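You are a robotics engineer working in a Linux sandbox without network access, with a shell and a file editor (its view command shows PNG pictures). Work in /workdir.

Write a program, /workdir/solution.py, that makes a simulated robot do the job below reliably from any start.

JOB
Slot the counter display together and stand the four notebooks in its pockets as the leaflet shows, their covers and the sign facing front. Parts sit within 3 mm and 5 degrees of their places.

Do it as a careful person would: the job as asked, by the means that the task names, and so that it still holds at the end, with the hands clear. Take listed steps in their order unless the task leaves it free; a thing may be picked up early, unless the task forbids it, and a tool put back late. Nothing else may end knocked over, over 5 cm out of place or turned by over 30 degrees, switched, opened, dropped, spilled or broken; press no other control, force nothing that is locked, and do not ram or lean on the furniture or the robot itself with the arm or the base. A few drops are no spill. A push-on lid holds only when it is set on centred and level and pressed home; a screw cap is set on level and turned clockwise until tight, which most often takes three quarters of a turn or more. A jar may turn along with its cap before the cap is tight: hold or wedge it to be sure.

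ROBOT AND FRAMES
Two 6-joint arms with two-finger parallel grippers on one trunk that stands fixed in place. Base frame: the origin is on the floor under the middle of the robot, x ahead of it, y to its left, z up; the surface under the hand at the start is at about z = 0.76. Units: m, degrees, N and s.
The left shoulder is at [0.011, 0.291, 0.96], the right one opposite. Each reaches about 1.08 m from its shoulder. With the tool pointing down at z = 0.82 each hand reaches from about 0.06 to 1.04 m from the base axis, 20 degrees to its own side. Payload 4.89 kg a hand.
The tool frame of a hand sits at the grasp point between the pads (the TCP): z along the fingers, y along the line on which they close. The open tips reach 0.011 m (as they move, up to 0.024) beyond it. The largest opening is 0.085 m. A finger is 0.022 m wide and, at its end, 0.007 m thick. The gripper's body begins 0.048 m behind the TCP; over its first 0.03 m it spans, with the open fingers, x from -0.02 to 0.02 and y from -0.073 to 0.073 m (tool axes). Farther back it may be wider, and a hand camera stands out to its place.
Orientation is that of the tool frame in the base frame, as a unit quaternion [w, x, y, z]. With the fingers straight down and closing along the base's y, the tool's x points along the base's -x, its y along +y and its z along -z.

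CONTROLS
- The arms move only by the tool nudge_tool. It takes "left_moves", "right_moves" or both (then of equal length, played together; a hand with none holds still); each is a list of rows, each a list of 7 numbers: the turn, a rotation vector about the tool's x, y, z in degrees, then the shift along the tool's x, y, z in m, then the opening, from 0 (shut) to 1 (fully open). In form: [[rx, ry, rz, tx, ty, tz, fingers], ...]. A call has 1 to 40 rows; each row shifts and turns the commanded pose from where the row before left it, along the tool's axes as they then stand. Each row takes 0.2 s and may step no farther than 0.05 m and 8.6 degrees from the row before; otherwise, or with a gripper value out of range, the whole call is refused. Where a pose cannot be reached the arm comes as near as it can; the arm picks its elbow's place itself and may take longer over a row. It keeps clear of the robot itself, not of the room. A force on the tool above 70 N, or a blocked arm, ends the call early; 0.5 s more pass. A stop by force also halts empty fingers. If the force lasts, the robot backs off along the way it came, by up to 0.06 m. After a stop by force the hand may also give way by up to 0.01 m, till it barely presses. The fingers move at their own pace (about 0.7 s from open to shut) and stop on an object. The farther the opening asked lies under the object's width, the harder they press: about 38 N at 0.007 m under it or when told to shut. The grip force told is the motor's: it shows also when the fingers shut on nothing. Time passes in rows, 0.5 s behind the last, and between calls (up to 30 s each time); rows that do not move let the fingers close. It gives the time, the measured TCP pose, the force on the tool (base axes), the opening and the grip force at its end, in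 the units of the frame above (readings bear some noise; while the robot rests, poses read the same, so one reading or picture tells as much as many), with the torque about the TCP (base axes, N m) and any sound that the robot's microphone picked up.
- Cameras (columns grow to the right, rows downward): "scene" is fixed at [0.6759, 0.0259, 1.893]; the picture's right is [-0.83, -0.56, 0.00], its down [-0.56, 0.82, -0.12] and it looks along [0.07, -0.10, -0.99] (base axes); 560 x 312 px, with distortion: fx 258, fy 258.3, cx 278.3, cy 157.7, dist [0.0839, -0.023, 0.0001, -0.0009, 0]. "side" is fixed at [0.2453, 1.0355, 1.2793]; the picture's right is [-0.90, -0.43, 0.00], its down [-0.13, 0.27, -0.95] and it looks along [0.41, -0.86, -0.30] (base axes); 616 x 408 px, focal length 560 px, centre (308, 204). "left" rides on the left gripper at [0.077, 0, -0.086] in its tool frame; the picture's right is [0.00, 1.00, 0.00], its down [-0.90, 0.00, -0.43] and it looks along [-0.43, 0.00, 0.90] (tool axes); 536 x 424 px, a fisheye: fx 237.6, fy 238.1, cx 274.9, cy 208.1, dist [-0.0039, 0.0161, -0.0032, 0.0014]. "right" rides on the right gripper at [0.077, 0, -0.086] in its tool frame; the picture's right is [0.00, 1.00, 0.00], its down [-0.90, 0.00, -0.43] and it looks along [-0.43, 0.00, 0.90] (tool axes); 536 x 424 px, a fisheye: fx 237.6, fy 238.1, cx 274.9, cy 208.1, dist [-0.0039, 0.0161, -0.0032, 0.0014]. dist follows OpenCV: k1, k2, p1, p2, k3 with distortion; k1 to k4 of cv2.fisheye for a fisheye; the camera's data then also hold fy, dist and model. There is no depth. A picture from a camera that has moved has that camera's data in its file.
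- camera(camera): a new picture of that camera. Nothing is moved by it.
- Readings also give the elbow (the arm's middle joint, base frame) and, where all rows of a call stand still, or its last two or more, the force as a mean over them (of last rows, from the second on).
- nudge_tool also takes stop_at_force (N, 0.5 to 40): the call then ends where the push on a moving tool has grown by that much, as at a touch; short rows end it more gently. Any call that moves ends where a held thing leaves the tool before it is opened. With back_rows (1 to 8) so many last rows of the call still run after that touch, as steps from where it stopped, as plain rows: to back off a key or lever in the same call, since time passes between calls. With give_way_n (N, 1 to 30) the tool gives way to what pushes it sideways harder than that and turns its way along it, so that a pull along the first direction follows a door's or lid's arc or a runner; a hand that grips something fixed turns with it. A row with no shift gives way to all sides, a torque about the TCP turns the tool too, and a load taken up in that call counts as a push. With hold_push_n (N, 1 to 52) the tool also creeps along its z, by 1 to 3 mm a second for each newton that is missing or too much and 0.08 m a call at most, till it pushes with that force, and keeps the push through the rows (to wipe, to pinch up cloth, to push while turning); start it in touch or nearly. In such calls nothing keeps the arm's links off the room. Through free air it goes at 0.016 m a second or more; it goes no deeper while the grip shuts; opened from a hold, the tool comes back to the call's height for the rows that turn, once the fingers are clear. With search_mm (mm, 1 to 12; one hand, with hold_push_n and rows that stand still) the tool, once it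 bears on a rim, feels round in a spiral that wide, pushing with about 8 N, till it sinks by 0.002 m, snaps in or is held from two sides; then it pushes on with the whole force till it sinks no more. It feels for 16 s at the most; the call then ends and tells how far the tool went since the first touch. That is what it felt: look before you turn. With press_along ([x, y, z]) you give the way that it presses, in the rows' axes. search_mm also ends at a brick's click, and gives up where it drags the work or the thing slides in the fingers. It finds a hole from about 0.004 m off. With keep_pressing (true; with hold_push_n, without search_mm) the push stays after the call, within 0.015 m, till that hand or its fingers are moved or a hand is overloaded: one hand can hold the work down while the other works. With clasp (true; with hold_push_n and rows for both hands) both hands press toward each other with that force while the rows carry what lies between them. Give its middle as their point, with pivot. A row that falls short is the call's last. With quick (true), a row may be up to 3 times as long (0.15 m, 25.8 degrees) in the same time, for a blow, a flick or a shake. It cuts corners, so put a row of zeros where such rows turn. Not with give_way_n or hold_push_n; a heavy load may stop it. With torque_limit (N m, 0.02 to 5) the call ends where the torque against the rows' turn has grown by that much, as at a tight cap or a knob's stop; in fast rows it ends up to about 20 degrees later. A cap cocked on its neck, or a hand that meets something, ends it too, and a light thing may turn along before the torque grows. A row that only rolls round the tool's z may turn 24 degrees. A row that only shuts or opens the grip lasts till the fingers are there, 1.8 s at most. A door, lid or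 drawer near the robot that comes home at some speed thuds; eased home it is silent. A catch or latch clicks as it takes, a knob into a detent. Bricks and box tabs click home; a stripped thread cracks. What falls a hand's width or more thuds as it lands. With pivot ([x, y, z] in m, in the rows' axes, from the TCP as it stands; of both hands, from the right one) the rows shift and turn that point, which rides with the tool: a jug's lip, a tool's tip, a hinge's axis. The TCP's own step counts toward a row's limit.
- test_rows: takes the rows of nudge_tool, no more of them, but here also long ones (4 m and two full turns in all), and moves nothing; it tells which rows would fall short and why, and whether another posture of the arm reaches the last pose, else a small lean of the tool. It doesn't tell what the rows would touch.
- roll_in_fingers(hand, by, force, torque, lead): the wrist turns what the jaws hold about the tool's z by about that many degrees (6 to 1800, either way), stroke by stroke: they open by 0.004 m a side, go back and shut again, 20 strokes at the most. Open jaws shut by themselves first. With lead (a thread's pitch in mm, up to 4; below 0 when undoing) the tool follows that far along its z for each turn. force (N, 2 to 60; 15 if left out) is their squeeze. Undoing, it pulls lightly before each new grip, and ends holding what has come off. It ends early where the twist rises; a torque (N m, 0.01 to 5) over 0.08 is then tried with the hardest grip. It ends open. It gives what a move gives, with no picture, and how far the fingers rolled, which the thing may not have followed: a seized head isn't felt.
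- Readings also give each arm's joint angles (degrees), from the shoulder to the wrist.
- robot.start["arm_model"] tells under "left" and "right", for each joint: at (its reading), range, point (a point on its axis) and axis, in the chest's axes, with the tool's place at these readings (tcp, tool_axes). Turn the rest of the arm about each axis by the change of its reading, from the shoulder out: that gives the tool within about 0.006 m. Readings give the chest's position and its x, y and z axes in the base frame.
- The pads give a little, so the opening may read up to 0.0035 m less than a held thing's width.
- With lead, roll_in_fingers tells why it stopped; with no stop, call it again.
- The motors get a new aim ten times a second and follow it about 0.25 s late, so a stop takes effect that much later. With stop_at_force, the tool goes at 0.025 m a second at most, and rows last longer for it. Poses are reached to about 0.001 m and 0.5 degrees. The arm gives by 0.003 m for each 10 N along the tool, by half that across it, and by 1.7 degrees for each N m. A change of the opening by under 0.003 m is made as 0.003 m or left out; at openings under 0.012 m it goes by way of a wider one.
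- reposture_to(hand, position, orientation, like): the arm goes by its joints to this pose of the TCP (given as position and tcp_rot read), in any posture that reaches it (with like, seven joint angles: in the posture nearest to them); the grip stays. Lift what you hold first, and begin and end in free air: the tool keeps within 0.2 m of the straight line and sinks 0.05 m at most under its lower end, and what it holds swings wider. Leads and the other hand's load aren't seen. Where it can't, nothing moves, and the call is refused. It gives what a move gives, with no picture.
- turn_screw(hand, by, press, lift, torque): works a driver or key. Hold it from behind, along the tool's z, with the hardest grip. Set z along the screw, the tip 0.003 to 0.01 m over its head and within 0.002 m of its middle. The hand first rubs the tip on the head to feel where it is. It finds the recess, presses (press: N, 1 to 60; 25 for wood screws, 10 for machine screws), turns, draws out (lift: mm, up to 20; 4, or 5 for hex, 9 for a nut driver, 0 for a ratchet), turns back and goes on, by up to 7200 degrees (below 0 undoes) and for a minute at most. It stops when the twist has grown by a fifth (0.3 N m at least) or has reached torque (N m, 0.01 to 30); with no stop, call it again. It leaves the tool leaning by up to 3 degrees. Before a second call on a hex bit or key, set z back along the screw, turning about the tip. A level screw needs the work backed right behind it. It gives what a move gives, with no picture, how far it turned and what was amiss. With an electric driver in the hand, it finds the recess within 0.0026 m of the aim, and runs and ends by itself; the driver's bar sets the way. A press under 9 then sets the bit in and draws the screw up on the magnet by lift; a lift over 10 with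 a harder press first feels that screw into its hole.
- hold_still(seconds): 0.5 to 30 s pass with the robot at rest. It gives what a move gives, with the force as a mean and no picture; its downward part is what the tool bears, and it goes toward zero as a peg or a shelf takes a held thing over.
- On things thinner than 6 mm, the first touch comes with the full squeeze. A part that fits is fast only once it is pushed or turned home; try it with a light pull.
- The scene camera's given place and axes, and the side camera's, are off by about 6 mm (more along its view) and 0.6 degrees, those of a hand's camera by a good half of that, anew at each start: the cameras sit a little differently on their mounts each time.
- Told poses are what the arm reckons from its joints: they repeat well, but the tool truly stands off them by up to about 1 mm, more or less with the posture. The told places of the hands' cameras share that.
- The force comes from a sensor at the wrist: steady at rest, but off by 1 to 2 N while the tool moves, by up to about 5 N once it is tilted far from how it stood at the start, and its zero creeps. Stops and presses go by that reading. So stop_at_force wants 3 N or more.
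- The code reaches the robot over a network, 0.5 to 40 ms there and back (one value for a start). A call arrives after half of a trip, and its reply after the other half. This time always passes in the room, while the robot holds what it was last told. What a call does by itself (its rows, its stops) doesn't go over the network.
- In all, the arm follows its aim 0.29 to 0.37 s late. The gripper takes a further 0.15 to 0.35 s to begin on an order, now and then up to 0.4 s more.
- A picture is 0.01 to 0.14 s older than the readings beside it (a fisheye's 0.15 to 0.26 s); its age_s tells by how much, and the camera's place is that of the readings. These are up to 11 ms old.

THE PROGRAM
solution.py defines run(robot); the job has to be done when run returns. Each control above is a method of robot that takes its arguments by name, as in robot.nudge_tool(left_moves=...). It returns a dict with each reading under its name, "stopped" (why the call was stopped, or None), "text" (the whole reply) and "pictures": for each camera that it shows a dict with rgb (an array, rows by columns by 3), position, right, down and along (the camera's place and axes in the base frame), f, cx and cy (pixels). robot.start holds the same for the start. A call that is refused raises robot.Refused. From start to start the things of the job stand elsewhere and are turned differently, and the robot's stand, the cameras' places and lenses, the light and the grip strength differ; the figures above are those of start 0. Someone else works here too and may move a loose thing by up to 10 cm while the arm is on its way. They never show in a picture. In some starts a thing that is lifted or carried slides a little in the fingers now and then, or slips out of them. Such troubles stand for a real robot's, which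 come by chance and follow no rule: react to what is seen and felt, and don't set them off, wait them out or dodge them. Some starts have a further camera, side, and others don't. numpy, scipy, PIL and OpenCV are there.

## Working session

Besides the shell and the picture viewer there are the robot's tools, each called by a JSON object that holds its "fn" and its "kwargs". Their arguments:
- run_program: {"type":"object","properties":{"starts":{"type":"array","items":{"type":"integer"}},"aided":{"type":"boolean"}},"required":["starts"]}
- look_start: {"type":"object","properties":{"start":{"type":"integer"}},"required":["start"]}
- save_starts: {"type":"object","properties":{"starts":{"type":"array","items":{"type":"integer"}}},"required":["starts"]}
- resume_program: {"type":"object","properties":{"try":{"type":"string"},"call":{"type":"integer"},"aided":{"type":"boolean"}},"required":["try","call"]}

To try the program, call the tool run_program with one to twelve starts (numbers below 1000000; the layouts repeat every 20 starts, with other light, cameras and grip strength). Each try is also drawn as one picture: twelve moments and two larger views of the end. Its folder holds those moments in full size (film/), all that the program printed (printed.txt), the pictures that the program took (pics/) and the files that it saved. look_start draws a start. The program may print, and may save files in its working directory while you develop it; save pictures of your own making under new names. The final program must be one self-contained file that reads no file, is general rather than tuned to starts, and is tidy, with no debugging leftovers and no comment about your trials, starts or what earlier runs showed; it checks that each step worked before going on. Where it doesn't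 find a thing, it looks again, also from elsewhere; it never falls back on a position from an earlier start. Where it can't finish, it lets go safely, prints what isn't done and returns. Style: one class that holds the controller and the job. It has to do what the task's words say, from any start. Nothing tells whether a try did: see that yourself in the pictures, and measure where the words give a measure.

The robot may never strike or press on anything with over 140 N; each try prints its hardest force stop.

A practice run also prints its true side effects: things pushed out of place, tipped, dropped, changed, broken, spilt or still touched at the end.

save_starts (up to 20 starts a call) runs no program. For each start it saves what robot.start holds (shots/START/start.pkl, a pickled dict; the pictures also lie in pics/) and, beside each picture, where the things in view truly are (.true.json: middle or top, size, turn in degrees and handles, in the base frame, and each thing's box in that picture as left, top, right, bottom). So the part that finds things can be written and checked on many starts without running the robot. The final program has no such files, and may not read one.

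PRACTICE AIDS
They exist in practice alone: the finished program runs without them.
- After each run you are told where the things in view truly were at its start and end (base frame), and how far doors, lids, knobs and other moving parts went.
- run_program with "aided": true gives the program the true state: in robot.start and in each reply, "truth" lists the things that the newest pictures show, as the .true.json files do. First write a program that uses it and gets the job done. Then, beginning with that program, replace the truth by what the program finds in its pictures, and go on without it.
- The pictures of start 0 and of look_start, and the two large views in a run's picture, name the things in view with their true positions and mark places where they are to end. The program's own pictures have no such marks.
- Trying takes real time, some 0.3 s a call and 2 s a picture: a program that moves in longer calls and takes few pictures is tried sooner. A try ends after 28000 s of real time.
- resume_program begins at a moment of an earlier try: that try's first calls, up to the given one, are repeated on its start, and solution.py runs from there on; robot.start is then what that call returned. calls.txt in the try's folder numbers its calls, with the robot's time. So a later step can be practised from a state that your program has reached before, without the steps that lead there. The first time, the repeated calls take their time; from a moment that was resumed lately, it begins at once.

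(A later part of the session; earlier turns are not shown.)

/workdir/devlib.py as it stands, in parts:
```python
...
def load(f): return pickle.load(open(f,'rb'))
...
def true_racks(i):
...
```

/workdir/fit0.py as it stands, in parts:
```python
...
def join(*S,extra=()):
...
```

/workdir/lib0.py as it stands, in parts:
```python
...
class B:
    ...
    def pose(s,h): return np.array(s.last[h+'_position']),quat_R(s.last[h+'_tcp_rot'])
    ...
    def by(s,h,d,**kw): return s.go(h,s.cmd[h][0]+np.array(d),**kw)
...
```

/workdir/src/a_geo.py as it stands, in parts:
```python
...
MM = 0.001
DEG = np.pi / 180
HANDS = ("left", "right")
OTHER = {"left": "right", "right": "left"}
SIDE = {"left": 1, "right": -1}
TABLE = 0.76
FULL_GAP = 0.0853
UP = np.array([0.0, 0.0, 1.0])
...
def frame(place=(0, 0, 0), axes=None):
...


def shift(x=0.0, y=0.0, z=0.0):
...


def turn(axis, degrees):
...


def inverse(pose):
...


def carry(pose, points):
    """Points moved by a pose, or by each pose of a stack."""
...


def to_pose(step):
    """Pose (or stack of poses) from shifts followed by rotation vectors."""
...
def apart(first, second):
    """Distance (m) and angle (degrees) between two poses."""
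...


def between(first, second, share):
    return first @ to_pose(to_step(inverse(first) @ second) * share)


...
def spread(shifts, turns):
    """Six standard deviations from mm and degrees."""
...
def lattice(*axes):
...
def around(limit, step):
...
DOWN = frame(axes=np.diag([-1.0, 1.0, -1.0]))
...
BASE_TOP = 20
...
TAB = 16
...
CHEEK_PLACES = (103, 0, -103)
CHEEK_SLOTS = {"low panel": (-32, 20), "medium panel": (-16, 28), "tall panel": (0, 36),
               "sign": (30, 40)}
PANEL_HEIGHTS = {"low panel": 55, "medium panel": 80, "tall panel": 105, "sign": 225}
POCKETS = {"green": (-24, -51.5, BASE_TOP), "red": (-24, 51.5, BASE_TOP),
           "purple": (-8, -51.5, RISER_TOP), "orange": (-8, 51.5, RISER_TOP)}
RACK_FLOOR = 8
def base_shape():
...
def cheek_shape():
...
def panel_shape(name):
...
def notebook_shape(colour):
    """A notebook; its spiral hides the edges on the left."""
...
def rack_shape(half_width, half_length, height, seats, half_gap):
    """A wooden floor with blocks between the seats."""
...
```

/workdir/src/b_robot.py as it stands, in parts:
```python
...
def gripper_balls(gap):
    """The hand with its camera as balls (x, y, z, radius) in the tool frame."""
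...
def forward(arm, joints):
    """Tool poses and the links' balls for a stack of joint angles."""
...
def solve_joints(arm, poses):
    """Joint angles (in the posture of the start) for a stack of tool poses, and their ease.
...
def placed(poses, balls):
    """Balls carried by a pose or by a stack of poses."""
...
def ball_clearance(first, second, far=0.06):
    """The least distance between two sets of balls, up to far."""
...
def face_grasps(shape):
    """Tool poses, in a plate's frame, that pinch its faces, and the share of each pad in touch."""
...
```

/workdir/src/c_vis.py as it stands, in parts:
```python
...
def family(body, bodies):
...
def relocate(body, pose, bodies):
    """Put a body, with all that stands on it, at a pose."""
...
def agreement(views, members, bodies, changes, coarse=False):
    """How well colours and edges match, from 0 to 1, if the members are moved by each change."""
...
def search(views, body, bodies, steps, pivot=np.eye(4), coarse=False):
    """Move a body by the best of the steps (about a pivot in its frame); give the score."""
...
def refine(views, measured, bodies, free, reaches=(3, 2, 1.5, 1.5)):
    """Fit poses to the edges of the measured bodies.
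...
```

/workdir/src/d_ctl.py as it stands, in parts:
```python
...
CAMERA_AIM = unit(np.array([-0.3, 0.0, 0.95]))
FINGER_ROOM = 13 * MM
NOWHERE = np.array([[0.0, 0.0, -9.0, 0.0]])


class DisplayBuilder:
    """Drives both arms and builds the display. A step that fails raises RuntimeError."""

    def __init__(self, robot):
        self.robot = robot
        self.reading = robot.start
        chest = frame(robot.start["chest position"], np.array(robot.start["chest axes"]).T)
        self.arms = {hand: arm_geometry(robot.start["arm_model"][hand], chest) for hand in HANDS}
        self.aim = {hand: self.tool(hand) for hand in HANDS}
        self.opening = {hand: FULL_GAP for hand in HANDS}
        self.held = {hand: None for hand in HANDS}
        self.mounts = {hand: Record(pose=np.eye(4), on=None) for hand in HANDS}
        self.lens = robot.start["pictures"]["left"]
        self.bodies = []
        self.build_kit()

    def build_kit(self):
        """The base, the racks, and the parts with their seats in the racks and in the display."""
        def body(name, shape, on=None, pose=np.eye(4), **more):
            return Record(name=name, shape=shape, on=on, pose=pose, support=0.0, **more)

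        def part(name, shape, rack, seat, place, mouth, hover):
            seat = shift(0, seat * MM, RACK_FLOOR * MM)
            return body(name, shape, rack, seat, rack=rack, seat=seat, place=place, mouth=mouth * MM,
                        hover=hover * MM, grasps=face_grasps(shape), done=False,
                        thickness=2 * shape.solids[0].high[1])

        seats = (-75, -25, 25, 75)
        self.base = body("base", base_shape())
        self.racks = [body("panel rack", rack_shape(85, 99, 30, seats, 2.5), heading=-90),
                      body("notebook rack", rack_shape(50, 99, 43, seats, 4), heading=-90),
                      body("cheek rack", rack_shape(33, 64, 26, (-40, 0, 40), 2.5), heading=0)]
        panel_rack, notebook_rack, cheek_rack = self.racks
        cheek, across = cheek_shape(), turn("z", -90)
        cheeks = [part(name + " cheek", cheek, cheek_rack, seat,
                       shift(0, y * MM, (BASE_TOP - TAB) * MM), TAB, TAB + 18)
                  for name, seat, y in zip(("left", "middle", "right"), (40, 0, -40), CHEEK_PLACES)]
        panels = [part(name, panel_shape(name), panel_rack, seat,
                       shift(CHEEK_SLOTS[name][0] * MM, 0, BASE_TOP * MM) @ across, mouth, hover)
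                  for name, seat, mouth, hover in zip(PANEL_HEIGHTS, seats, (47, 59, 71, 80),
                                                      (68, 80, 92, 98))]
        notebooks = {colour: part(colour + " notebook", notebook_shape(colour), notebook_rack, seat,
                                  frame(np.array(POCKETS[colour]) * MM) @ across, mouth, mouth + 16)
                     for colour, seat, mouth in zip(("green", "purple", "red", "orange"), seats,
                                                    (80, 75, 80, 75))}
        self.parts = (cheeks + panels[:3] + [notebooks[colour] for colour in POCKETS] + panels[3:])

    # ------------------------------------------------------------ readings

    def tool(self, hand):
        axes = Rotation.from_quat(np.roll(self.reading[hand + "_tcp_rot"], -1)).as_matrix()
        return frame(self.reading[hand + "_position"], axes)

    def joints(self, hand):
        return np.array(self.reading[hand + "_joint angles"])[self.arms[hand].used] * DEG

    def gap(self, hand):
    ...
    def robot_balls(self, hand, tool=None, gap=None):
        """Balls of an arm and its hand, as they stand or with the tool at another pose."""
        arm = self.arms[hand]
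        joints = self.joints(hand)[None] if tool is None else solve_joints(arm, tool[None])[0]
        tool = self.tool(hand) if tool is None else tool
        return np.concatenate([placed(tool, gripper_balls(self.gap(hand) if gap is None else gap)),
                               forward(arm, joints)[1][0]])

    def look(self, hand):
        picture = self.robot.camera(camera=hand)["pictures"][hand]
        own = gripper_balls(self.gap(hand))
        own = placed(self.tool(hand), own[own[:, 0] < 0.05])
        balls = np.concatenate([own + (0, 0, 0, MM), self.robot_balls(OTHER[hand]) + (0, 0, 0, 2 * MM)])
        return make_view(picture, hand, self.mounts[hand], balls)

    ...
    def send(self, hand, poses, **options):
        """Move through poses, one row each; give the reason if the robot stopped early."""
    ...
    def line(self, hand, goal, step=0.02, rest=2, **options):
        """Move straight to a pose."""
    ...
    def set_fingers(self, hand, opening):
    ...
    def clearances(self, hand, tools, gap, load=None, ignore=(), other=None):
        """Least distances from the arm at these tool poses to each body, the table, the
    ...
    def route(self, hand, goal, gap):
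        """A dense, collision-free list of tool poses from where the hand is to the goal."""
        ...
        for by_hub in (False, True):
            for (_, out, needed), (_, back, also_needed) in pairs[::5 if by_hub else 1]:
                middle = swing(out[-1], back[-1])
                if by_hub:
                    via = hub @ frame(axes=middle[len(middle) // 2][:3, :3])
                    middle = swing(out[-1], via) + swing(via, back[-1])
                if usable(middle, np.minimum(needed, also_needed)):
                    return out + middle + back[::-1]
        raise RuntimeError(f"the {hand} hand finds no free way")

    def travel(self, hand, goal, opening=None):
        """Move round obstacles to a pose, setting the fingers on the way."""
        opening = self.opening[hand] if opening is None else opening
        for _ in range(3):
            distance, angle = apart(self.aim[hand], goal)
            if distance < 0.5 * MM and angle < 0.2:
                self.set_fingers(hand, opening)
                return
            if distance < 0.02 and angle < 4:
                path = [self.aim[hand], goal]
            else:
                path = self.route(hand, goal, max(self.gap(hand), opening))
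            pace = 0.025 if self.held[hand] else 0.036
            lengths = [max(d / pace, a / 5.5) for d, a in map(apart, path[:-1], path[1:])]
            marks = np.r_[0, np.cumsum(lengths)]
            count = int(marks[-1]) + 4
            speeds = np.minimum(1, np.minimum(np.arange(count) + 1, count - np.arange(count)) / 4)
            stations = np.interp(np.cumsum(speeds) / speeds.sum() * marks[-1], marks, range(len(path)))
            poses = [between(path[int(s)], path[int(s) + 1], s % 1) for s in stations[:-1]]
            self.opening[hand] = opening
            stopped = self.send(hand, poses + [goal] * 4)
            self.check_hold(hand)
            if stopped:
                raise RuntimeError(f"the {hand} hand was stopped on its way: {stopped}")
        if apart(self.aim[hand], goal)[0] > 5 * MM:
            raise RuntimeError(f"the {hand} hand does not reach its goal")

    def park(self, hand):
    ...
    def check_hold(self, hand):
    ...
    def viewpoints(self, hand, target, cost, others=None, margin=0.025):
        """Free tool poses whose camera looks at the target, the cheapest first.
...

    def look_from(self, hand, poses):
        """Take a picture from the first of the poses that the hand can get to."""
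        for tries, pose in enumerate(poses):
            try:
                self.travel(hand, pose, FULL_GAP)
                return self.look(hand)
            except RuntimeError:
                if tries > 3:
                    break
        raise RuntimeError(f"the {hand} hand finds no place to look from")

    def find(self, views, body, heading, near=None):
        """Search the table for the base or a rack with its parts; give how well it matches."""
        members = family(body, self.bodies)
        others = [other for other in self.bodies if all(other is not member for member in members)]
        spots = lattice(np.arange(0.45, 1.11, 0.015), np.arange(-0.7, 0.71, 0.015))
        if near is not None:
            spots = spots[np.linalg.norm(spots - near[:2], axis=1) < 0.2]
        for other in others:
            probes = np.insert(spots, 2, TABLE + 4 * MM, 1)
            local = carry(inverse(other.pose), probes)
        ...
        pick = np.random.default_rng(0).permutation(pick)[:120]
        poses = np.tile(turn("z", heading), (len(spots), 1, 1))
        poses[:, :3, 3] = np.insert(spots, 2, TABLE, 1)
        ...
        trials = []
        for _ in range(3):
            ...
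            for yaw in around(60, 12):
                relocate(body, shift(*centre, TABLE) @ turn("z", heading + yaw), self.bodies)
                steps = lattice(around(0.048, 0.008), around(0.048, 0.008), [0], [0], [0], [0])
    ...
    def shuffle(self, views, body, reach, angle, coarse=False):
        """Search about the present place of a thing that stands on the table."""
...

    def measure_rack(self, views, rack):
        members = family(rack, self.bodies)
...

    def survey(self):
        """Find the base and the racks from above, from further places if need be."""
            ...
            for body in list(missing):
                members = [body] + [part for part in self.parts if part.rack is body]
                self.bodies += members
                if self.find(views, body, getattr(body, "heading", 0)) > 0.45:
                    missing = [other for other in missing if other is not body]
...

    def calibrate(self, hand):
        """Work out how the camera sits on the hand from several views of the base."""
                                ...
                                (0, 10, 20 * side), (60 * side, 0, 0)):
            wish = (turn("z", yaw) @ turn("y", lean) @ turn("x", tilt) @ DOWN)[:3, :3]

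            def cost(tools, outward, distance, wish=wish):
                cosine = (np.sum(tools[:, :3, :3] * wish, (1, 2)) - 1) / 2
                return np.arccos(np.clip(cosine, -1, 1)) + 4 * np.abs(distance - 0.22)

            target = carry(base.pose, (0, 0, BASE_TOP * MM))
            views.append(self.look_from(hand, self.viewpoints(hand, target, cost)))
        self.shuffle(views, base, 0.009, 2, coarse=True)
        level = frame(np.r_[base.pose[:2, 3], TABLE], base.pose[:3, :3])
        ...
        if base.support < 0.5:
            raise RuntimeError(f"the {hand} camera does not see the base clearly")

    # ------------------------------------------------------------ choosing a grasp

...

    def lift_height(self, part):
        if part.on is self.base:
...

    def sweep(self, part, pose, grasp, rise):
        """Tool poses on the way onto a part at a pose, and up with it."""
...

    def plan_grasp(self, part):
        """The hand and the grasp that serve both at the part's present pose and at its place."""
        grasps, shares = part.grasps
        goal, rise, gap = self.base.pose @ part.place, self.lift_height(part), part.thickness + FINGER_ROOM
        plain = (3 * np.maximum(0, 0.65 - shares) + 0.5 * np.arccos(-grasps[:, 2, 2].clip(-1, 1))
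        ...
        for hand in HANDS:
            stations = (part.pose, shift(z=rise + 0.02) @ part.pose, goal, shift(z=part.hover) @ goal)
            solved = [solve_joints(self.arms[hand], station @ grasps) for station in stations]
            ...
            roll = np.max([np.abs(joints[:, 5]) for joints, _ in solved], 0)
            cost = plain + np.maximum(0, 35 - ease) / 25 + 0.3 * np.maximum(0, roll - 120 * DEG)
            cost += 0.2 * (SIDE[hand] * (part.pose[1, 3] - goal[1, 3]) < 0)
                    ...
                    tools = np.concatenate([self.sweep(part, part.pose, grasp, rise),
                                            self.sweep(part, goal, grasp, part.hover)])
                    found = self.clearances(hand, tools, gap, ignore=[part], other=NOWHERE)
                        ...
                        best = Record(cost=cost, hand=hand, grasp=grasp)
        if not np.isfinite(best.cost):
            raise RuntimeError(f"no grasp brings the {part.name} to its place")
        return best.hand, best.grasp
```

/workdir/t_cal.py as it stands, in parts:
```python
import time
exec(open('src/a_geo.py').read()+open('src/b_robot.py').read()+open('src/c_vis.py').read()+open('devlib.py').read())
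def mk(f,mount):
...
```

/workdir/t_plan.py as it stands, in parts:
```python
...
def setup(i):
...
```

```bash
cd /workdir; cat > t_p2.py <<'E'
exec(open('t_plan.py').read().split("if __name__")[0])
J=setup(5)
print(J.arms['right'].limits/DEG, J.arms['right'].upper,J.arms['right'].lower,J.arms['right'].hand,J.arms['right'].knuckle)
for i,name in ((5,'orange notebook'),(16,'orange notebook'),(8,'orange notebook'),(3,'orange notebook'),(8,'tall panel'),(16,'tall panel')):
    J=setup(i)
    for p in J.parts:
        if p.name==name: break
        p.pose=J.base.pose@p.place; p.on=J.base
    print(i,name,p.pose[:3,3],np.degrees(np.arctan2(p.pose[1,0],p.pose[0,0])),'goal',(J.base.pose@p.place)[:3,3])
    g,sh=p.grasps; lean=np.round(np.degrees(np.arctan2(g[:,0,2],-g[:,2,2]))); goal=J.base.pose@p.place
    for h in HANDS:
        e=[solve_joints(J.arms[h],s@g)[1] for s in (p.pose,shift(z=J.lift_height(p))@p.pose,goal,shift(z=p.hover)@goal)]
        top=g[:,2,3]>p.shape.high[2]-0.008
        if 'tall' in name: top&=np.abs(g[:,0,3])>0.1
        for l in range(-90,91,15):
            m=(lean==l)&top
            if m.any(): print('   ',h,l,[int(x[m].max()) for x in e],int(np.min(e,0)[m].max()))
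E
python3 t_p2.py | grep -v "\[-1, -1, -1, -1\]"
```

```text
[[-170.  170.]
 [ -95.  112.]
 [   2.  164.]
 [ -66.  273.]
 [-170.  170.]
 [-175.  175.]] [ 0.01 -0.    0.42] [ 0.37 -0.08 -0.09] 0.24208817375660072 -0.09999168408933612
5 orange notebook [ 0.98 -0.38  0.77] -72.16814237145853 goal [0.79 0.02 0.81]
    left -30 [-1, -1, 23, -1] -1
    left -15 [-1, -1, 37, 20] -1
    left 0 [-1, -1, 49, 36] -1
    left 15 [-1, -1, 57, 47] -1
    left 30 [-1, -1, 48, 48] -1
    left 45 [-1, -1, 33, 33] -1
    left 60 [-1, -1, 18, 18] -1
    left 75 [-1, -1, 3, 3] -1
    left 90 [-1, -1, -9, -9] -9
    right -90 [-1, -1, -6, -6] -6
    right -75 [-1, -1, 4, 4] -1
    right -60 [-1, -1, 19, 19] -1
    right -45 [-1, -1, 34, 34] -1
    right -30 [-1, -1, 49, 48] -1
    right -15 [-1, -1, 52, 42] -1
    right 0 [-1, -1, 42, 28] -1
    right 15 [16, -1, 27, -1] -1
    right 30 [24, 17, -1, -1] -1
    right 45 [29, 25, -1, -1] -1
    right 60 [20, 20, -1, -1] -1
    right 75 [5, 5, -1, -1] -1
16 orange notebook [ 0.93 -0.31  0.77] -83.11174172300532 goal [0.84 0.12 0.81]
    left -45 [-1, -1, 12, -1] -1
    left -30 [-1, -1, 28, -1] -1
    left -15 [-1, -1, 37, 21] -1
    left 0 [-1, -1, 46, 33] -1
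    left 15 [-1, -1, 52, 41] -1
    left 30 [-1, -1, 48, 47] -1
    left 45 [-1, -1, 33, 33] -1
    left 60 [-1, -1, 18, 18] -1
    left 75 [-1, -1, 5, 5] -1
    left 90 [-1, -1, -2, -2] -2
    right -75 [-1, -1, 7, 7] -1
    right -60 [8, -1, 21, 21] -1
    right -45 [25, 18, 35, 34] 16
    right -30 [28, 20, 33, 17] 10
    right -15 [28, 20, 11, -1] -1
    right 0 [27, 19, -1, -1] -1
    right 15 [29, 21, -1, -1] -1
    right 30 [29, 23, -1, -1] -1
    right 45 [29, 24, -1, -1] -1
    right 60 [18, 18, -1, -1] -1
    right 75 [4, 4, -1, -1] -1
8 orange notebook [ 0.84 -0.29  0.77] -104.22077030018795 goal [0.84 0.17 0.81]
    left -45 [-1, -1, 29, 9] -1
    left -30 [-1, -1, 38, 23] -1
    left -15 [-1, -1, 44, 30] -1
    left 0 [-1, -1, 50, 38] -1
    left 15 [-1, -1, 55, 44] -1
    left 30 [-1, -1, 48, 48] -1
    left 45 [-1, -1, 33, 33] -1
    left 60 [-1, -1, 19, 19] -1
    left 75 [-1, -1, 7, 7] -1
    left 90 [-1, -1, 1, 1] -1
    right -90 [-3, -3, -1, -1] -3
    right -75 [5, 5, 9, 9] 5
    right -60 [18, 18, 22, 22] 18
    right -45 [33, 33, 35, 27] 27
    right -30 [48, 48, 20, -1] -1
    right -15 [63, 63, -1, -1] -1
    right 0 [63, 58, -1, -1] -1
    right 15 [55, 51, -1, -1] -1
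    right 30 [48, 43, -1, -1] -1
    right 45 [37, 34, -1, -1] -1
    right 60 [8, -1, -1, -1] -1
3 orange notebook [ 0.92 -0.33  0.77] -73.73979529168805 goal [0.74 0.07 0.81]
    left -60 [-1, -1, 13, -1] -1
    left -45 [-1, -1, 38, 29] -1
    left -30 [-1, -1, 50, 40] -1
    left -15 [-1, -1, 59, 48] -1
    left 0 [-1, -1, 67, 57] -1
    left 15 [-1, -1, 63, 63] -1
    left 30 [-1, -1, 48, 48] -1
    left 45 [-1, -1, 33, 33] -1
    left 60 [-1, -1, 18, 18] -1
    left 75 [-1, -1, 4, 4] -1
    left 90 [-1, -1, -5, -5] -5
    right -90 [-1, -1, -2, -2] -2
    right -75 [-1, -1, 6, 6] -1
    right -60 [-1, -1, 20, 20] -1
    right -45 [13, -1, 35, 35] -1
    right -30 [26, 17, 50, 50] 17
    right -15 [33, 26, 59, 49] 26
    right 0 [38, 32, 48, 36] 26
    right 15 [41, 36, 32, 11] 11
    right 30 [44, 40, 5, -1] -1
    right 45 [34, 34, -1, -1] -1
    right 60 [18, 18, -1, -1] -1
    right 75 [3, 3, -1, -1] -1
8 tall panel [0.77 0.43 0.77] -63.94650468950906 goal [0.85 0.12 0.78]
    left -45 [36, 36, 35, 27] 27
    left -30 [49, 49, 43, 34] 34
    left -15 [63, 63, 49, 40] 40
    left 0 [74, 77, 54, 45] 45
    left 15 [63, 63, 58, 51] 51
    left 30 [48, 48, 48, 48] 48
    left 45 [34, 34, 33, 33] 33
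    left 60 [20, 20, 20, 20] 20
    left 75 [10, 10, 8, 8] 8
    left 90 [5, 5, 2, 2] 2
    right -90 [-1, -1, -1, -8] -8
    right -75 [-1, -1, 3, 3] -1
    right -60 [-1, -1, 18, 18] -1
    right -45 [-1, -1, 33, 33] -1
    right -30 [-1, -1, 46, 39] -1
    right -15 [-1, -1, 36, 25] -1
    right 0 [-1, -1, 16, -1] -1
16 tall panel [0.85 0.35 0.77] -80.81945804237387 goal [0.85 0.07 0.78]
    left -45 [33, 33, 24, 7] 7
    left -30 [48, 48, 35, 24] 24
    left -15 [63, 61, 43, 33] 33
    left 0 [65, 63, 50, 41] 41
    left 15 [63, 63, 56, 48] 48
    left 30 [48, 48, 48, 48] 48
    left 45 [35, 35, 34, 34] 33
    left 60 [23, 23, 19, 19] 19
    left 75 [14, 14, 5, 5] 5
    left 90 [10, 10, -1, -1] -1
    right -90 [-1, -1, -11, -11] -11
    right -75 [-1, -1, 3, 3] -1
    right -60 [-1, -1, 18, 18] -1
    right -45 [-1, -1, 33, 33] -1
    right -30 [-1, -1, 48, 45] -1
    right -15 [-1, -1, 43, 34] -1
    right 0 [-1, -1, 30, 15] -1
    right 15 [-1, -1, 9, -1] -1
```

```bash
cd /workdir; cat > t_p3.py <<'E'
exec(open('t_plan.py').read().split("if __name__")[0])
for i,name in ((8,'tall panel'),(16,'tall panel'),(9,'tall panel')):
    J=setup(i)
    for p in J.parts:
        if p.name==name: break
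        p.pose=J.base.pose@p.place; p.on=J.base
    g,sh=p.grasps; lean=np.round(np.degrees(np.arctan2(g[:,0,2],-g[:,2,2]))); goal=J.base.pose@p.place
    names=[b.name for b in J.bodies if b is not p]+['table','leaflet','other']
    print(i)
    for l in (30,45,60,75):
      res=[]
      for k in np.nonzero((lean==l)&(g[:,0,3]<-0.095)&(g[:,2,3]>0.06))[0]:
        a=J.clearances('left',J.sweep(p,p.pose,g[k],J.lift_height(p)),0.017,ignore=[p],other=NOWHERE)
        b=J.clearances('left',J.sweep(p,goal,g[k],p.hover),0.017,ignore=[p],other=NOWHERE)
        res.append((min(a.min(),b.min()),g[k,0,3]/MM,g[k,2,3]/MM,g[k,1,1],sh[k],names[a.argmin()],a.min()/MM,names[b.argmin()],b.min()/MM))
      for r in sorted(res,reverse=True)[:3]: print('  ',l,[round(float(x),2) if not isinstance(x,str) else x for x in r[1:]])
E
python3 t_p3.py
```

```text
8
   30 [-100.0, 113.0, -1.0, 0.39, 'sign', -6.25, 'sign', 0.92]
   30 [-100.0, 109.0, -1.0, 0.5, 'sign', -6.25, 'sign', -0.4]
   30 [-100.0, 105.0, -1.0, 0.61, 'sign', -6.25, 'sign', -1.48]
   45 [-100.0, 113.0, -1.0, 0.33, 'sign', 0.85, 'sign', -21.97]
   45 [-100.0, 109.0, -1.0, 0.5, 'sign', 0.85, 'sign', -24.03]
   45 [-110.0, 113.0, -1.0, 0.33, 'sign', 7.06, 'sign', -24.72]
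   60 [-120.0, 97.0, 1.0, 0.52, 'sign', 17.95, 'sign', -47.67]
   60 [-120.0, 97.0, -1.0, 0.52, 'sign', 17.95, 'sign', -47.67]
   60 [-120.0, 101.0, 1.0, 0.5, 'sign', 17.95, 'sign', -47.67]
   75 [-120.0, 97.0, 1.0, 0.54, 'sign', 21.78, 'sign', -44.73]
   75 [-120.0, 97.0, -1.0, 0.54, 'sign', 21.78, 'sign', -44.73]
   75 [-120.0, 101.0, 1.0, 0.46, 'sign', 21.78, 'sign', -44.73]
16
   30 [-110.0, 113.0, 1.0, 0.37, 'sign', 0.77, 'sign', 4.78]
   30 [-110.0, 113.0, -1.0, 0.37, 'sign', 0.77, 'sign', 4.78]
   30 [-110.0, 109.0, 1.0, 0.48, 'sign', 0.77, 'medium panel', 3.25]
   45 [-100.0, 113.0, 1.0, 0.33, 'sign', 0.85, 'sign', -2.89]
   45 [-100.0, 113.0, -1.0, 0.33, 'sign', 0.85, 'sign', -2.89]
   45 [-100.0, 109.0, 1.0, 0.5, 'sign', 0.85, 'sign', -3.41]
   60 [-100.0, 109.0, 1.0, 0.43, 'sign', 4.94, 'sign', -6.59]
   60 [-100.0, 109.0, -1.0, 0.43, 'sign', 4.94, 'sign', -6.59]
   60 [-100.0, 105.0, 1.0, 0.59, 'sign', 4.94, 'sign', -7.06]
   75 [-110.0, 73.0, 1.0, 0.85, 'table', -2.15, 'sign', -23.92]
   75 [-110.0, 73.0, -1.0, 0.85, 'sign', 13.55, 'sign', -23.92]
   75 [-120.0, 81.0, -1.0, 0.59, 'sign', 21.78, 'sign', -23.94]
9
   30 [-120.0, 105.0, 1.0, 0.37, 'sign', 8.34, 'medium panel', 1.21]
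   30 [-120.0, 105.0, -1.0, 0.37, 'sign', 8.34, 'medium panel', 1.21]
   30 [-110.0, 113.0, 1.0, 0.37, 'sign', 0.77, 'left cheek', 7.1]
   45 [-110.0, 113.0, 1.0, 0.33, 'sign', 7.06, 'left cheek', 8.74]
   45 [-110.0, 113.0, -1.0, 0.33, 'sign', 7.06, 'left cheek', 8.74]
   45 [-120.0, 109.0, 1.0, 0.37, 'sign', 13.37, 'medium panel', 4.92]
   60 [-100.0, 109.0, 1.0, 0.43, 'sign', 4.94, 'sign', -9.96]
   60 [-100.0, 109.0, -1.0, 0.43, 'sign', 4.94, 'sign', -9.96]
   60 [-100.0, 105.0, 1.0, 0.59, 'sign', 4.94, 'sign', -12.74]
   75 [-100.0, 109.0, 1.0, 0.37, 'sign', 7.62, 'sign', -50.68]
   75 [-100.0, 109.0, -1.0, 0.37, 'sign', 7.62, 'sign', -50.68]
   75 [-100.0, 105.0, 1.0, 0.56, 'sign', 7.62, 'sign', -51.39]
```

```bash
cd /workdir; python3 - <<'E'
s=open('src/d_ctl.py').read()
a=s.index('    def build_kit(self):'); b=s.index('    # ------------------------------------------------------------ readings')
s=s[:a]+'''    def build_kit(self):
        """The base, the racks, and the parts with their seats in the racks and in the display.

        A seat has the part's pose in it, the height at which the part enters it, the play
        that the part has there, and the sideways slack at its mouth."""
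        def body(name, shape, **more):
            return Record(name=name, shape=shape, on=None, pose=np.eye(4), support=0.0, **more)

        def seat(on, pose, mouth, play, slack):
            return Record(on=on, pose=pose, mouth=mouth * MM, hover=(mouth + 18) * MM, play=play,
                          slack=slack * MM)

        def rack(name, heading, half_width, half_length, height, rows, half_gap):
            made = body(name, rack_shape(half_width, half_length, height, rows, half_gap), heading=heading)
            made.seats = [seat(made, shift(0, y * MM, RACK_FLOOR * MM), height - RACK_FLOOR,
                               spread((1.5, 0.3, 0.2), (1.2, 0.1, 0.2)), 0.5) for y in rows]
            return made

        def part(name, shape, start, home):
            made = body(name, shape, seat=start, home=home, grasps=face_grasps(shape),
                        thickness=2 * shape.high[1], done=False)
            made.on, made.pose = start.on, start.pose
            return made

        self.base = base = body("base", base_shape(), heading=0)
        self.racks = [rack("panel rack", -90, 85, 99, 30, (-75, -25, 25, 75), 2.5),
                      rack("notebook rack", -90, 50, 99, 43, (-75, -25, 25, 75), 4),
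                      rack("cheek rack", 0, 33, 64, 26, (-40, 0, 40), 2.5)]
        panel_seats, notebook_seats, cheek_seats = (made.seats for made in self.racks)
        cheek, across, snug = cheek_shape(), turn("z", -90), spread(0.3, (0.7, 0.2, 0.2))
        cheeks = [part(name + " cheek", cheek, start,
                       seat(base, shift(0, y * MM, (BASE_TOP - TAB) * MM), TAB, snug, 0.3))
                  for name, start, y in zip(("left", "middle", "right"), cheek_seats[::-1], CHEEK_PLACES)]
        panels = [part(name, panel_shape(name), start,
                       seat(base, shift(CHEEK_SLOTS[name][0] * MM, 0, BASE_TOP * MM) @ across, mouth, snug, 2))
                  for name, start, mouth in zip(PANEL_HEIGHTS, panel_seats, (47, 59, 71, 80))]
        notebooks = {colour: part(colour + " notebook", notebook_shape(colour), start,
                                  seat(base, frame(np.array(POCKETS[colour]) * MM) @ across, mouth,
                                       spread((1.5, 1.5, 0.3), (2, 0.3, 1)), 2))
                     for colour, start, mouth in zip(("green", "purple", "red", "orange"), notebook_seats,
                                                     (80, 75, 80, 75))}
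        self.parts = cheeks + panels[:3] + [notebooks[colour] for colour in POCKETS] + panels[3:]

'''+s[b:]

a=s.index('    def measure_rack(self, views, rack):'); b=s.index('    def survey(self):')
s=s[:a]+'''    def freedoms(self, body):
        """How far a thing on the table, and each part in it, may be from where it is expected."""
        heading = np.arctan2(body.pose[1, 0], body.pose[0, 0]) / DEG
        level = shift(*body.pose[:2, 3], self.table) @ turn("z", heading)
        return ([(body, spread((5, 5, 1), (0.15, 0.15, 3)), level)]
                + [(part, part.seat.play, part.seat.pose) for part in family(body, self.bodies)[1:]])

    def match(self, views, members):
        return agreement(views, members, self.bodies, np.eye(4)[None]).mean()

    def locate(self, views, body):
        """Bring the place of the base or a rack up to date; tell whether the views show it."""
        members = family(body, self.bodies)
        before = [member.pose for member in members]
        for effort in range(3):
            if effort == 1:
                self.shuffle(views, body, 0.012, 6, coarse=True)
            elif effort == 2:
                self.find(views, body, near=body.pose[:3, 3])
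            self.shuffle(views, body, 0.003, 0.9)
            refine(views, members, self.bodies, self.freedoms(body))
            if self.match(views, members) > GOOD_MATCH:
                return True
            for member, pose in zip(members, before):
                member.pose = pose
        return False

'''+s[b:]
s=s.replace("def find(self, views, body, heading, near=None):","def find(self, views, body, near=None):")
s=s.replace('poses = np.tile(turn("z", heading), (len(spots), 1, 1))','poses = np.tile(turn("z", body.heading), (len(spots), 1, 1))')
s=s.replace('relocate(body, shift(*centre, TABLE) @ turn("z", heading + yaw), self.bodies)','relocate(body, shift(*centre, self.table) @ turn("z", body.heading + yaw), self.bodies)')
s=s.replace("members = [body] + [part for part in self.parts if part.rack is body]","members = family(body, self.parts)")
s=s.replace('self.find(views, body, getattr(body, "heading", 0)) > 0.45','self.find(views, body) > FAIR_MATCH')
s=s.replace("        self.bodies = []\n","        self.table = TABLE\n        self.bodies = []\n")
s=s.replace("        self.lens = robot.start[\"pictures\"][\"left\"]\n","")
s=s.replace("FINGER_ROOM = 13 * MM\n","FINGER_ROOM = 13 * MM\nFAIR_MATCH = 0.45\nGOOD_MATCH = 0.55\n")
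s=s.replace('''            wish = (turn("z", yaw) @ turn("y", lean) @ turn("x", tilt) @ DOWN)[:3, :3]

            def cost(tools, outward, distance, wish=wish):
                cosine = (np.sum(tools[:, :3, :3] * wish, (1, 2)) - 1) / 2
                return np.arccos(np.clip(cosine, -1, 1)) + 4 * np.abs(distance - 0.22)

            target = carry(base.pose, (0, 0, BASE_TOP * MM))
            views.append(self.look_from(hand, self.viewpoints(hand, target, cost)))
''','''            wish = turn("z", yaw) @ turn("y", lean) @ turn("x", tilt) @ DOWN
            views.append(self.look_at(hand, carry(base.pose, (0, 0, BASE_TOP * MM)), wish, 0.22))
''')
s=s.replace('''            raise RuntimeError(f"the {hand} camera does not see the base clearly")
''','''            raise RuntimeError(f"the {hand} camera does not see the base clearly")
        self.table = base.pose[2, 3]
''')
a=s.index('    def look_from(self, hand, poses):'); b=s.index('    def find(self, views')
s=s[:a]+'''    def go_to_first(self, hand, poses):
        """Go, with open fingers, to the first of the poses that the hand finds a way to."""
        for pose, _ in zip(poses, range(6)):
            try:
                return self.travel(hand, pose, FULL_GAP)
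            except NoWay:
                continue
        raise NoWay(f"the {hand} hand finds no place to look from")

    def look_at(self, hand, target, wish, distance):
        """Take a picture of a point, with the tool turned about as wished."""
        def cost(tools, _, distances):
            return turned(tools, wish) + 4 * np.abs(distances - distance)

        self.go_to_first(hand, self.viewpoints(hand, target, cost))
        return self.look(hand)

'''+s[b:]
s=s.replace('raise RuntimeError(f"the {hand} hand finds no free way")','raise NoWay(f"the {hand} hand finds no free way")')
s=s.replace("\n\nclass DisplayBuilder:","NoWay = LookupError\n\n\nclass DisplayBuilder:")
s=s.replace("def travel(self, hand, goal, opening=None):","def travel(self, hand, goal, opening=None, **options):")
s=s.replace("stopped = self.send(hand, poses + [goal] * 4)","stopped = self.send(hand, poses + [goal] * 4, **options)")
s=s.replace('''        return np.concatenate([placed(tool, gripper_balls(self.gap(hand) if gap is None else gap)),
                               forward(arm, joints)[1][0]])''','''        balls = gripper_balls(round(self.gap(hand), 3) if gap is None else gap)
        return np.concatenate([placed(tool, balls), forward(arm, joints)[1][0]])''')
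s=s.replace("own = gripper_balls(self.gap(hand))","own = gripper_balls(round(self.gap(hand), 3))")
s=s.replace("path = self.route(hand, goal, max(self.gap(hand), opening))","path = self.route(hand, goal, round(max(self.gap(hand), opening), 3))")

a=s.index('    def lift_height(self, part):'); b=s.index('    def sweep(self')
s=s[:a]+s[b:]
s=s.replace('''    def plan_grasp(self, part):
        """The hand and the grasp that serve both at the part's present pose and at its place."""''','''    def plan_grasp(self, part, seat):
        """The hand and the grasp that serve best both where the part is and in the given seat."""''')
s=s.replace("goal, rise, gap = self.base.pose @ part.place, self.lift_height(part), part.thickness + FINGER_ROOM","goal, rise, gap = seat.on.pose @ seat.pose, part.seat.hover, part.thickness + FINGER_ROOM")
s=s.replace("stations = (part.pose, shift(z=rise + 0.02) @ part.pose, goal, shift(z=part.hover) @ goal)","stations = (part.pose, shift(z=rise) @ part.pose, goal, shift(z=seat.hover) @ goal)")
s=s.replace("self.sweep(part, goal, grasp, part.hover)","self.sweep(part, goal, grasp, seat.hover)")
s=s.replace("+ 0.3 * np.maximum(0, roll - 120 * DEG)","+ 0.03 * roll ** 2")
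a=s.index("        if not np.isfinite(best.cost):")
s=s[:a]+"        return best\n"
open('src/d_ctl.py','w').write(s)
s=open('src/a_geo.py').read()
s=s.replace('''def between(first''','''def turned(poses, pose):
    """Angles (radians) by which each pose of a stack is turned from one pose."""
    return np.arccos(np.clip((np.sum(poses[:, :3, :3] * pose[:3, :3], (1, 2)) - 1) / 2, -1, 1))


def between(first''')
open('src/a_geo.py','w').write(s)
E
cat > src/e_job.py <<'E'

    def plan_detour(self, part):
        """A move within the part's rack that makes the part easier to take, if one is worth it."""
        best = Record(cost=self.plan_grasp(part, part.home).cost - DETOUR_COST, mover=None)
        if best.cost < 0 or part.on is self.base:
            return best
        neighbours = family(part.on, self.bodies)[1:]
        free = [seat for seat in part.on.seats if all(other.seat is not seat for other in neighbours)]
        for mover in neighbours if free else ():
            cost = self.plan_grasp(mover, free[0]).cost
            before = mover.seat, mover.pose
            mover.seat, mover.pose = free[0], part.on.pose @ free[0].pose
            cost += self.plan_grasp(part, part.home).cost
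            mover.seat, mover.pose = before
            if cost < best.cost:
                best = Record(cost=cost, mover=mover, seat=free[0])
        return best

    # ------------------------------------------------------------ taking a part

    def make_way(self, hand, tools):
        """Park the other hand if it stands where this one is to work."""
        needed = np.concatenate([self.robot_balls(hand, tool, FULL_GAP) for tool in tools])
        if ball_clearance(needed, self.robot_balls(OTHER[hand]), 0.1) < 0.1:
            self.park(OTHER[hand])

    def post_watch(self, hand, part, seat, grasp):
        """Bring the other hand to where it sees the part's face as the part enters the seat."""
        goal = seat.on.pose @ seat.pose
        tools = self.sweep(part, goal, grasp, seat.hover + 0.04)[[0, 3, 6]]
        plate = np.insert(part.shape.skin[::7, 0], 3, 0, 1)
        others = np.concatenate([self.robot_balls(hand), placed(shift(z=seat.hover) @ goal, plate)]
                                + [self.robot_balls(hand, tool) for tool in tools])
        present = self.aim[OTHER[hand]]

        def cost(tools, outward, distances):
            return (2 * np.abs(outward[:, 2] - 0.55) + 3 * np.maximum(0, 0.7 - np.abs(outward @ goal[:3, 1]))
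                    + 4 * np.abs(distances - 0.23) + 0.3 * turned(tools, DOWN) + 0.1 * turned(tools, present))

        target = goal[:3, 3] + UP * (seat.mouth + 0.01)
        self.go_to_first(OTHER[hand], self.viewpoints(OTHER[hand], target, cost, others))

    def approach(self, part, seat):
        """Bring a hand before the part, following the part if it has been moved."""
        for _ in range(5):
            plan = self.plan_grasp(part, seat)
            if not np.isfinite(plan.cost):
                raise RuntimeError(f"no grasp brings the {part.name} to its place")
            hand, grasp, planned = plan.hand, plan.grasp, part.pose
            tool = planned @ grasp
            self.make_way(hand, [tool, shift(-0.05, 0, 0.1) @ tool])
            view = self.look_at(hand, tool[:3, 3] - 0.03 * UP, tool, 0.28)
            if not self.locate([view], part.on):
                self.seek(hand, part.on)
            if apart(planned, part.pose)[0] > 0.012:
                continue
            self.post_watch(hand, part, seat, grasp)
            planned, above = part.pose, self.aim[hand]
            self.set_fingers(hand, part.thickness + FINGER_ROOM)
            self.travel(hand, planned @ self.stand_off(part, grasp), stop_at_force=12)
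            if self.locate([self.look(hand)], part.on) and apart(planned, part.pose)[0] < 5 * MM:
                return hand, grasp
            self.travel(hand, above, stop_at_force=12)
        raise RuntimeError(f"the {part.name} is not where the hand can take it")

    def seek(self, hand, body):
        """Look for the base or a rack from higher up and from other sides."""
        for yaw, lean in ((0, 0), (-40 * SIDE[hand], -20), (30 * SIDE[hand], -30)):
            view = self.look_at(hand, body.pose[:3, 3], turn("z", yaw) @ turn("y", lean) @ DOWN, 0.34)
            if self.locate([view], body):
                return
        raise RuntimeError(f"the {body.name} is not to be found")

    def shift_tool(self, hand, change, **options):
        """Move the tool by a change in the base frame, taking up what the arm falls short by."""
        wanted = carry(change, self.tool(hand)[:3, 3])
        stopped = self.line(hand, change @ self.aim[hand], 0.006, **options)
        for _ in range(2):
            short = wanted - self.tool(hand)[:3, 3]
            if stopped or not 0.2 * MM < np.linalg.norm(short) < 3 * MM:
                break
            stopped = self.line(hand, frame(short) @ self.aim[hand], **options)
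        return stopped

    def pick(self, part, seat):
        """Take a part and lift it clear; give the hand that holds it."""
        hand, grasp = self.approach(part, seat)
        stand_off, tool = part.pose @ self.stand_off(part, grasp), part.pose @ grasp
        self.shift_tool(hand, stand_off @ inverse(self.tool(hand)))
        blocked = self.shift_tool(hand, tool @ inverse(stand_off), stop_at_force=6)
        if not blocked:
            self.set_fingers(hand, 0.0)
        if blocked or abs(self.gap(hand) - part.thickness) > 2 * MM:
            self.set_fingers(hand, part.thickness + FINGER_ROOM)
            self.line(hand, stand_off, 0.01)
            raise RuntimeError(f"the fingers missed the {part.name}")
        self.held[hand] = Record(part=part, grasp=grasp, pose=inverse(grasp))
        part.on = None
        self.line(hand, shift(z=part.seat.hover) @ self.aim[hand], 0.004)
        self.check_hold(hand)
        return hand

    # ------------------------------------------------------------ setting a part

    def measure_hold(self, hand, seat):
        """Measure, with both cameras, how the held part stands to what it is to be set in."""
        hold, holder = self.held[hand], seat.on
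        part = hold.part
        views = own, watching = self.look(hand), self.look(OTHER[hand])
        self.check_hold(hand)
        if self.match(views, family(holder, self.bodies)) < FAIR_MATCH and not self.locate(views, holder):
            raise RuntimeError(f"the {holder.name} does not show")
        for reach, angle in ((0, 0), (6 * MM, 4), (0.024, 24)):
            if reach:
                steps = lattice(around(reach, reach / 6), [0], around(reach, reach / 6), [0],
                                around(angle, angle / 8) * DEG, [0])
                search(views, part, self.bodies, steps, inverse(hold.pose), coarse=True)
            free = self.freedoms(holder) + [(part, spread((5, 0.5, 5), (0.3, 4, 0.3)), part.pose),
                                            (watching, spread(1.5, 0.3), np.eye(4))]
            refine(views, family(holder, self.bodies) + [part], self.bodies, free, (4, 3, 2, 1.5, 1.5))
            if part.support > 0.55:
                hold.pose = inverse(self.tool(hand)) @ part.pose
                return
            part.pose = self.tool(hand) @ hold.pose
        raise RuntimeError(f"the {part.name} does not show in the fingers")

    def align(self, hand, seat, aside):
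        """Bring the held part just over the mouth of its seat."""
        part = self.held[hand].part
        foot = np.outer((-1, 1), (part.shape.high[0], 0, 0))
        for _ in range(6):
            self.measure_hold(hand, seat)
            goal = seat.on.pose @ seat.pose @ shift(y=aside, z=seat.mouth + 3 * MM)
            off = np.abs(carry(inverse(goal) @ part.pose, foot) - foot).max(0)
            near = np.hypot(*off[:2]) < 6 * MM
            self.shift_tool(hand, shift(z=0 if near else 0.012) @ goal @ inverse(part.pose), stop_at_force=6)
            if off[1] < seat.slack and off[0] < 2 * MM and (seat.slack > MM or off[2] < 2 * MM):
                return

    def height(self, part, seat):
        return (inverse(seat.on.pose @ seat.pose) @ part.pose)[2, 3]

    def lower(self, hand, seat, force):
        """Let the held part down in its seat till it stands or sticks; give the height left."""
        part, start = self.held[hand].part, self.aim[hand]
        height = self.height(part, seat)
        levels = [height]
        while levels[-1] > -1.5 * MM:
            careful = levels[-1] > seat.mouth - 4 * MM or levels[-1] < 3 * MM
            levels.append(levels[-1] - (0.8 if careful else 2.5) * MM)
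        self.send(hand, [shift(z=level - height) @ start for level in levels[1:]], stop_at_force=force)
        self.check_hold(hand)
        return self.height(part, seat)

    def insert(self, hand, seat):
        """Set the held part in its seat, trying a little to either side if it meets the rim."""
        part = self.held[hand].part
        bias = -0.6 * MM if "notebook" in part.name and seat is part.home else 0
        self.travel(hand, shift(z=seat.hover) @ seat.on.pose @ seat.pose @ inverse(self.held[hand].pose))
        for aside in (0, 1, -1, 2, -2, 0.5, -0.5):
            self.align(hand, seat, bias + aside * min(seat.slack, 0.5 * MM))
            height = self.lower(hand, seat, 5)
            for force in (8, 12):
                if 1.5 * MM < height < seat.mouth - 3 * MM:
                    height = self.lower(hand, seat, force)
            if height < 1.5 * MM:
                return
            self.line(hand, shift(z=seat.mouth + 5 * MM - height) @ self.aim[hand], 0.004)
            self.check_hold(hand)
        raise RuntimeError(f"the {part.name} does not go into the {seat.on.name}")

    def release(self, hand, seat):
        hold = self.held[hand]
        part = hold.part
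        self.held[hand] = None
        part.on, part.seat, part.pose = seat.on, seat, seat.on.pose @ seat.pose
        self.set_fingers(hand, part.thickness + FINGER_ROOM)
        self.line(hand, self.aim[hand] @ inverse(hold.grasp) @ self.stand_off(part, hold.grasp), 0.006, 3)

    def seated(self, views, part):
        """Whether the views show the part in its seat."""
        holder = part.seat.on
        free = [entry for entry in self.freedoms(holder) if entry[0] is not part]
        free += [(part, spread(3, 3), part.seat.pose)] + [(view, spread(1.5, 0.3), np.eye(4)) for view in views[1:]]
        refine(views, family(holder, self.bodies), self.bodies, free, (4, 3, 2, 1.5))
        middle = frame((part.shape.low + part.shape.high) / 2)
        distance, angle = apart(holder.pose @ part.seat.pose @ middle, part.pose @ middle)
        return part.support > 0.5 and distance < 2.6 * MM and angle < 3

    def move(self, part, seat):
        """Take a part to a seat and check that it stands there."""
        hand = self.pick(part, seat)
        self.insert(hand, seat)
        self.release(hand, seat)
        if not self.seated([self.look(hand), self.look(OTHER[hand])], part):
            raise RuntimeError(f"the {part.name} does not sit right")

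    # ------------------------------------------------------------ the job

    def prepare(self):
        views = self.survey()
        for hand in HANDS:
            self.calibrate(hand)
            self.park(hand)
        for rack in self.racks:
            self.locate(views, rack)

    def build(self):
        self.prepare()
        for part in self.parts:
            detour = self.plan_detour(part)
            if detour.mover:
                self.move(detour.mover, detour.seat)
            self.move(part, part.home)
            part.done = True
        for hand in HANDS:
            self.park(hand)


def run(robot):
    DisplayBuilder(robot).build()
E
sed -i 's/^GOOD_MATCH = 0.55$/GOOD_MATCH = 0.55\nDETOUR_COST = 1.5/' src/d_ctl.py
cat > t_plan.py <<'E'
import time,sys,glob
exec(''.join(open(f).read() for f in sorted(glob.glob('src/[a-e]_*.py')))+open('devlib.py').read())
class Fake:
    """kinematic stand-in"""
    def __init__(s,d): s.start=d; s.state=dict(d); s.rows=0; s.calls=0; s.J=None; s.minease=99; s.minroom=1
    def nudge_tool(s,**k):
        s.calls+=1; J=s.J
        for h in HANDS:
            if h+'_moves' in k:
                T=J.aim[h].copy()
                for r in k[h+'_moves']:
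                    assert np.linalg.norm(r[:3])<8.6 and np.linalg.norm(r[3:6])<0.05,r
                    T=T@to_pose(np.r_[r[3:6],np.array(r[:3])*DEG]); s.rows+=1
                    q,e=solve_joints(J.arms[h],T[None]); s.minease=min(s.minease,e[0])
                s.state[h+'_position']=T[:3,3]; s.state[h+'_tcp_rot']=np.roll(Rotation.from_matrix(T[:3,:3]).as_quat(),1)
                a=np.array(s.state[h+'_joint angles'],float); a[J.arms[h].used]=q[0]/DEG; s.state[h+'_joint angles']=a
                s.state[h+'_finger_gap']=max(r[6]*FULL_GAP,s.thick)
        s.state['stopped']=None
        return dict(s.state)
class Blind(DisplayBuilder):
    def look(s,h): return Record()
    def locate(s,v,b): return True
    def measure_hold(s,h,seat): pass
    def seated(s,v,p): return True
    def pick(s,p,seat): s.robot.thick=p.thickness; return super().pick(p,seat)
def setup(i,cls=DisplayBuilder):
    d=load(f'shots/{i}/start.pkl'); F=Fake(d); J=cls(F); F.J=J; F.thick=0; R=true_racks(i)
    J.bodies=[J.base]+J.racks+J.parts
    for b in [J.base]+J.racks: relocate(b,R[b.name],J.bodies)
    return J
def desc(p,pl):
    g=pl.grasp
    return '%s%d,%d/%d%s c%.1f'%(pl.hand[0].upper(),g[0,3]/MM,(g[2,3]-p.shape.high[2])/MM,round(np.degrees(np.arctan2(g[0,2],-g[2,2]))),'f' if g[1,1]<0 else '',pl.cost)
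if __name__=='__main__':
  for i in (map(int,sys.argv[1:]) if len(sys.argv)>1 else range(20)):
    t=time.time(); J=setup(i,Blind); out=''
    try:
        for h in HANDS: J.line(h,shift(0.58,0.24*SIDE[h],1.15)@DOWN)
        for h in HANDS: J.park(h)
        for p in J.parts:
            d=J.plan_detour(p)
            if d.mover: out+=' [%s %s]'%(d.mover.name,desc(d.mover,J.plan_grasp(d.mover,d.seat))); J.move(d.mover,d.seat)
            out+=' '+desc(p,J.plan_grasp(p,p.home))+'|'
            J.move(p,p.home)
        for h in HANDS: J.park(h)
    except (RuntimeError,LookupError) as ex: out+=' FAIL %s %s'%(p.name,ex)
    print(i,J.base.pose[:2,3],out,'calls',J.robot.calls,'rows',J.robot.rows,'ease %.0f'%J.robot.minease,'%.0fs'%(time.time()-t))
E
export OMP_NUM_THREADS=1 OPENBLAS_NUM_THREADS=1; (timeout 550 python3 -u t_plan.py 0 1 2 3 4 5 6 7 8 9 > /tmp/a.txt 2>&1 &  timeout 550 python3 -u t_plan.py 10 11 12 13 14 15 16 17 18 19 > /tmp/b.txt 2>&1; wait); cat /tmp/a.txt /tmp/b.txt
```

```text
0 [ 0.85 -0.08]  R12,-7/15 c0.3| R12,-7/0 c0.2| R6,-15/0 c0.1| L-30,0/15 c0.6| L10,3/30 c1.1| L-110,3/45 c1.8| R0,0/0f c0.1| R0,-7/-15f c0.2| R0,0/-15 c0.5| R0,0/-30 c0.6| L-100,-60/45 c1.0| calls 156 rows 1806 ease 6 99s
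1 [ 0.75 -0.03]  R12,-7/0 c0.1| R12,-7/0 c0.1| R6,-15/0 c0.1| L20,0/0 c0.3| L20,3/0 c0.7| R110,3/-45 c2.1| R0,-7/0f c0.1| R0,-7/0f c0.1| R0,0/0f c0.2| R0,0/0f c0.2| L-10,-36/15 c0.3| calls 156 rows 1834 ease 19 96s
2 [ 0.8  -0.08]  R6,-11/0 c0.2| R12,-7/0 c0.1| R6,-15/0 c0.1| L-20,0/0 c0.3| L-50,3/0 c0.8| L-110,3/45f c1.8| R0,0/0f c0.1| R0,0/0f c0.1| R0,0/0f c0.3| R0,0/-15f c0.5| L-10,-4/45f c0.6| calls 156 rows 1781 ease 10 88s
3 [0.75 0.02]  R12,-7/15 c0.3| R12,-7/0 c0.1| R6,-15/0 c0.1| L20,0/0 c0.4| L20,3/0 c0.7| R110,3/-45f c2.0| R0,0/0 c0.1| R0,-11/0f c0.1| R0,0/0 c0.3| R12,0/0f c0.8| L-30,-47/0 c0.2| calls 158 rows 1882 ease 15 113s
4 [0.8  0.07]  L12,-7/0 c0.3| R12,-7/15 c0.3| R6,-15/0 c0.1| L-20,0/0f c0.4| L-20,3/0f c0.7| R110,3/-45f c2.0| FAIL tall panel the right hand finds no free way calls 82 rows 925 ease 10 131s
10 [0.8  0.02]  R0,-19/15 c0.4| R6,-11/0 c0.2| R6,-15/0 c0.1| L20,0/0 c0.3| L20,3/0 c0.6| L-110,3/45f c1.8| R0,0/0 c0.1| R0,-7/-15f c0.3| R0,0/-15 c0.5| R0,0/-30 c0.6| L-20,-15/30 c0.4| calls 157 rows 1817 ease 17 102s
11 [ 0.75 -0.03]  R12,-7/0 c0.1| R12,-7/0 c0.1| R6,-15/0 c0.1| L20,0/0 c0.3| L20,3/0 c0.6| R110,3/-45 c2.0| R0,0/0 c0.1| R0,0/0f c0.1| R0,0/0 c0.3| R0,0/0f c0.3| L-10,-36/15 c0.3| calls 157 rows 1863 ease 13 88s
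12 [0.75 0.07]  R12,-7/15 c0.3| R12,-7/0 c0.1| R12,-7/0 c0.1| L20,0/0 c0.4| L20,3/0 c0.7| R110,3/-45f c2.0| R0,0/0f c0.1| R0,-4/-15f c0.2| R0,0/0f c0.3| R0,0/-30f c0.6| L0,-32/0 c0.1| calls 156 rows 1788 ease 18 117s
13 [0.7  0.12]  R12,-7/15 c0.3| R12,-7/0 c0.1| R6,-15/0 c0.1| L20,0/0 c0.3| L20,3/0 c0.7| [sign L0,0/0 c0.1] L0,3/0 c0.6| R0,0/0f c0.1| R0,-4/-15f c0.2| R0,0/0f c0.2| R0,0/-15f c0.6| L0,0/0 c0.1| calls 170 rows 1901 ease 24 95s
14 [0.75 0.02]  R0,-19/30 c0.4| R12,-7/0 c0.1| R6,-15/0 c0.1| L-20,0/0f c0.4| L-20,3/0f c0.7| R110,3/-45f c2.0| FAIL tall panel the right hand finds no free way calls 81 rows 834 ease 32 97s
```

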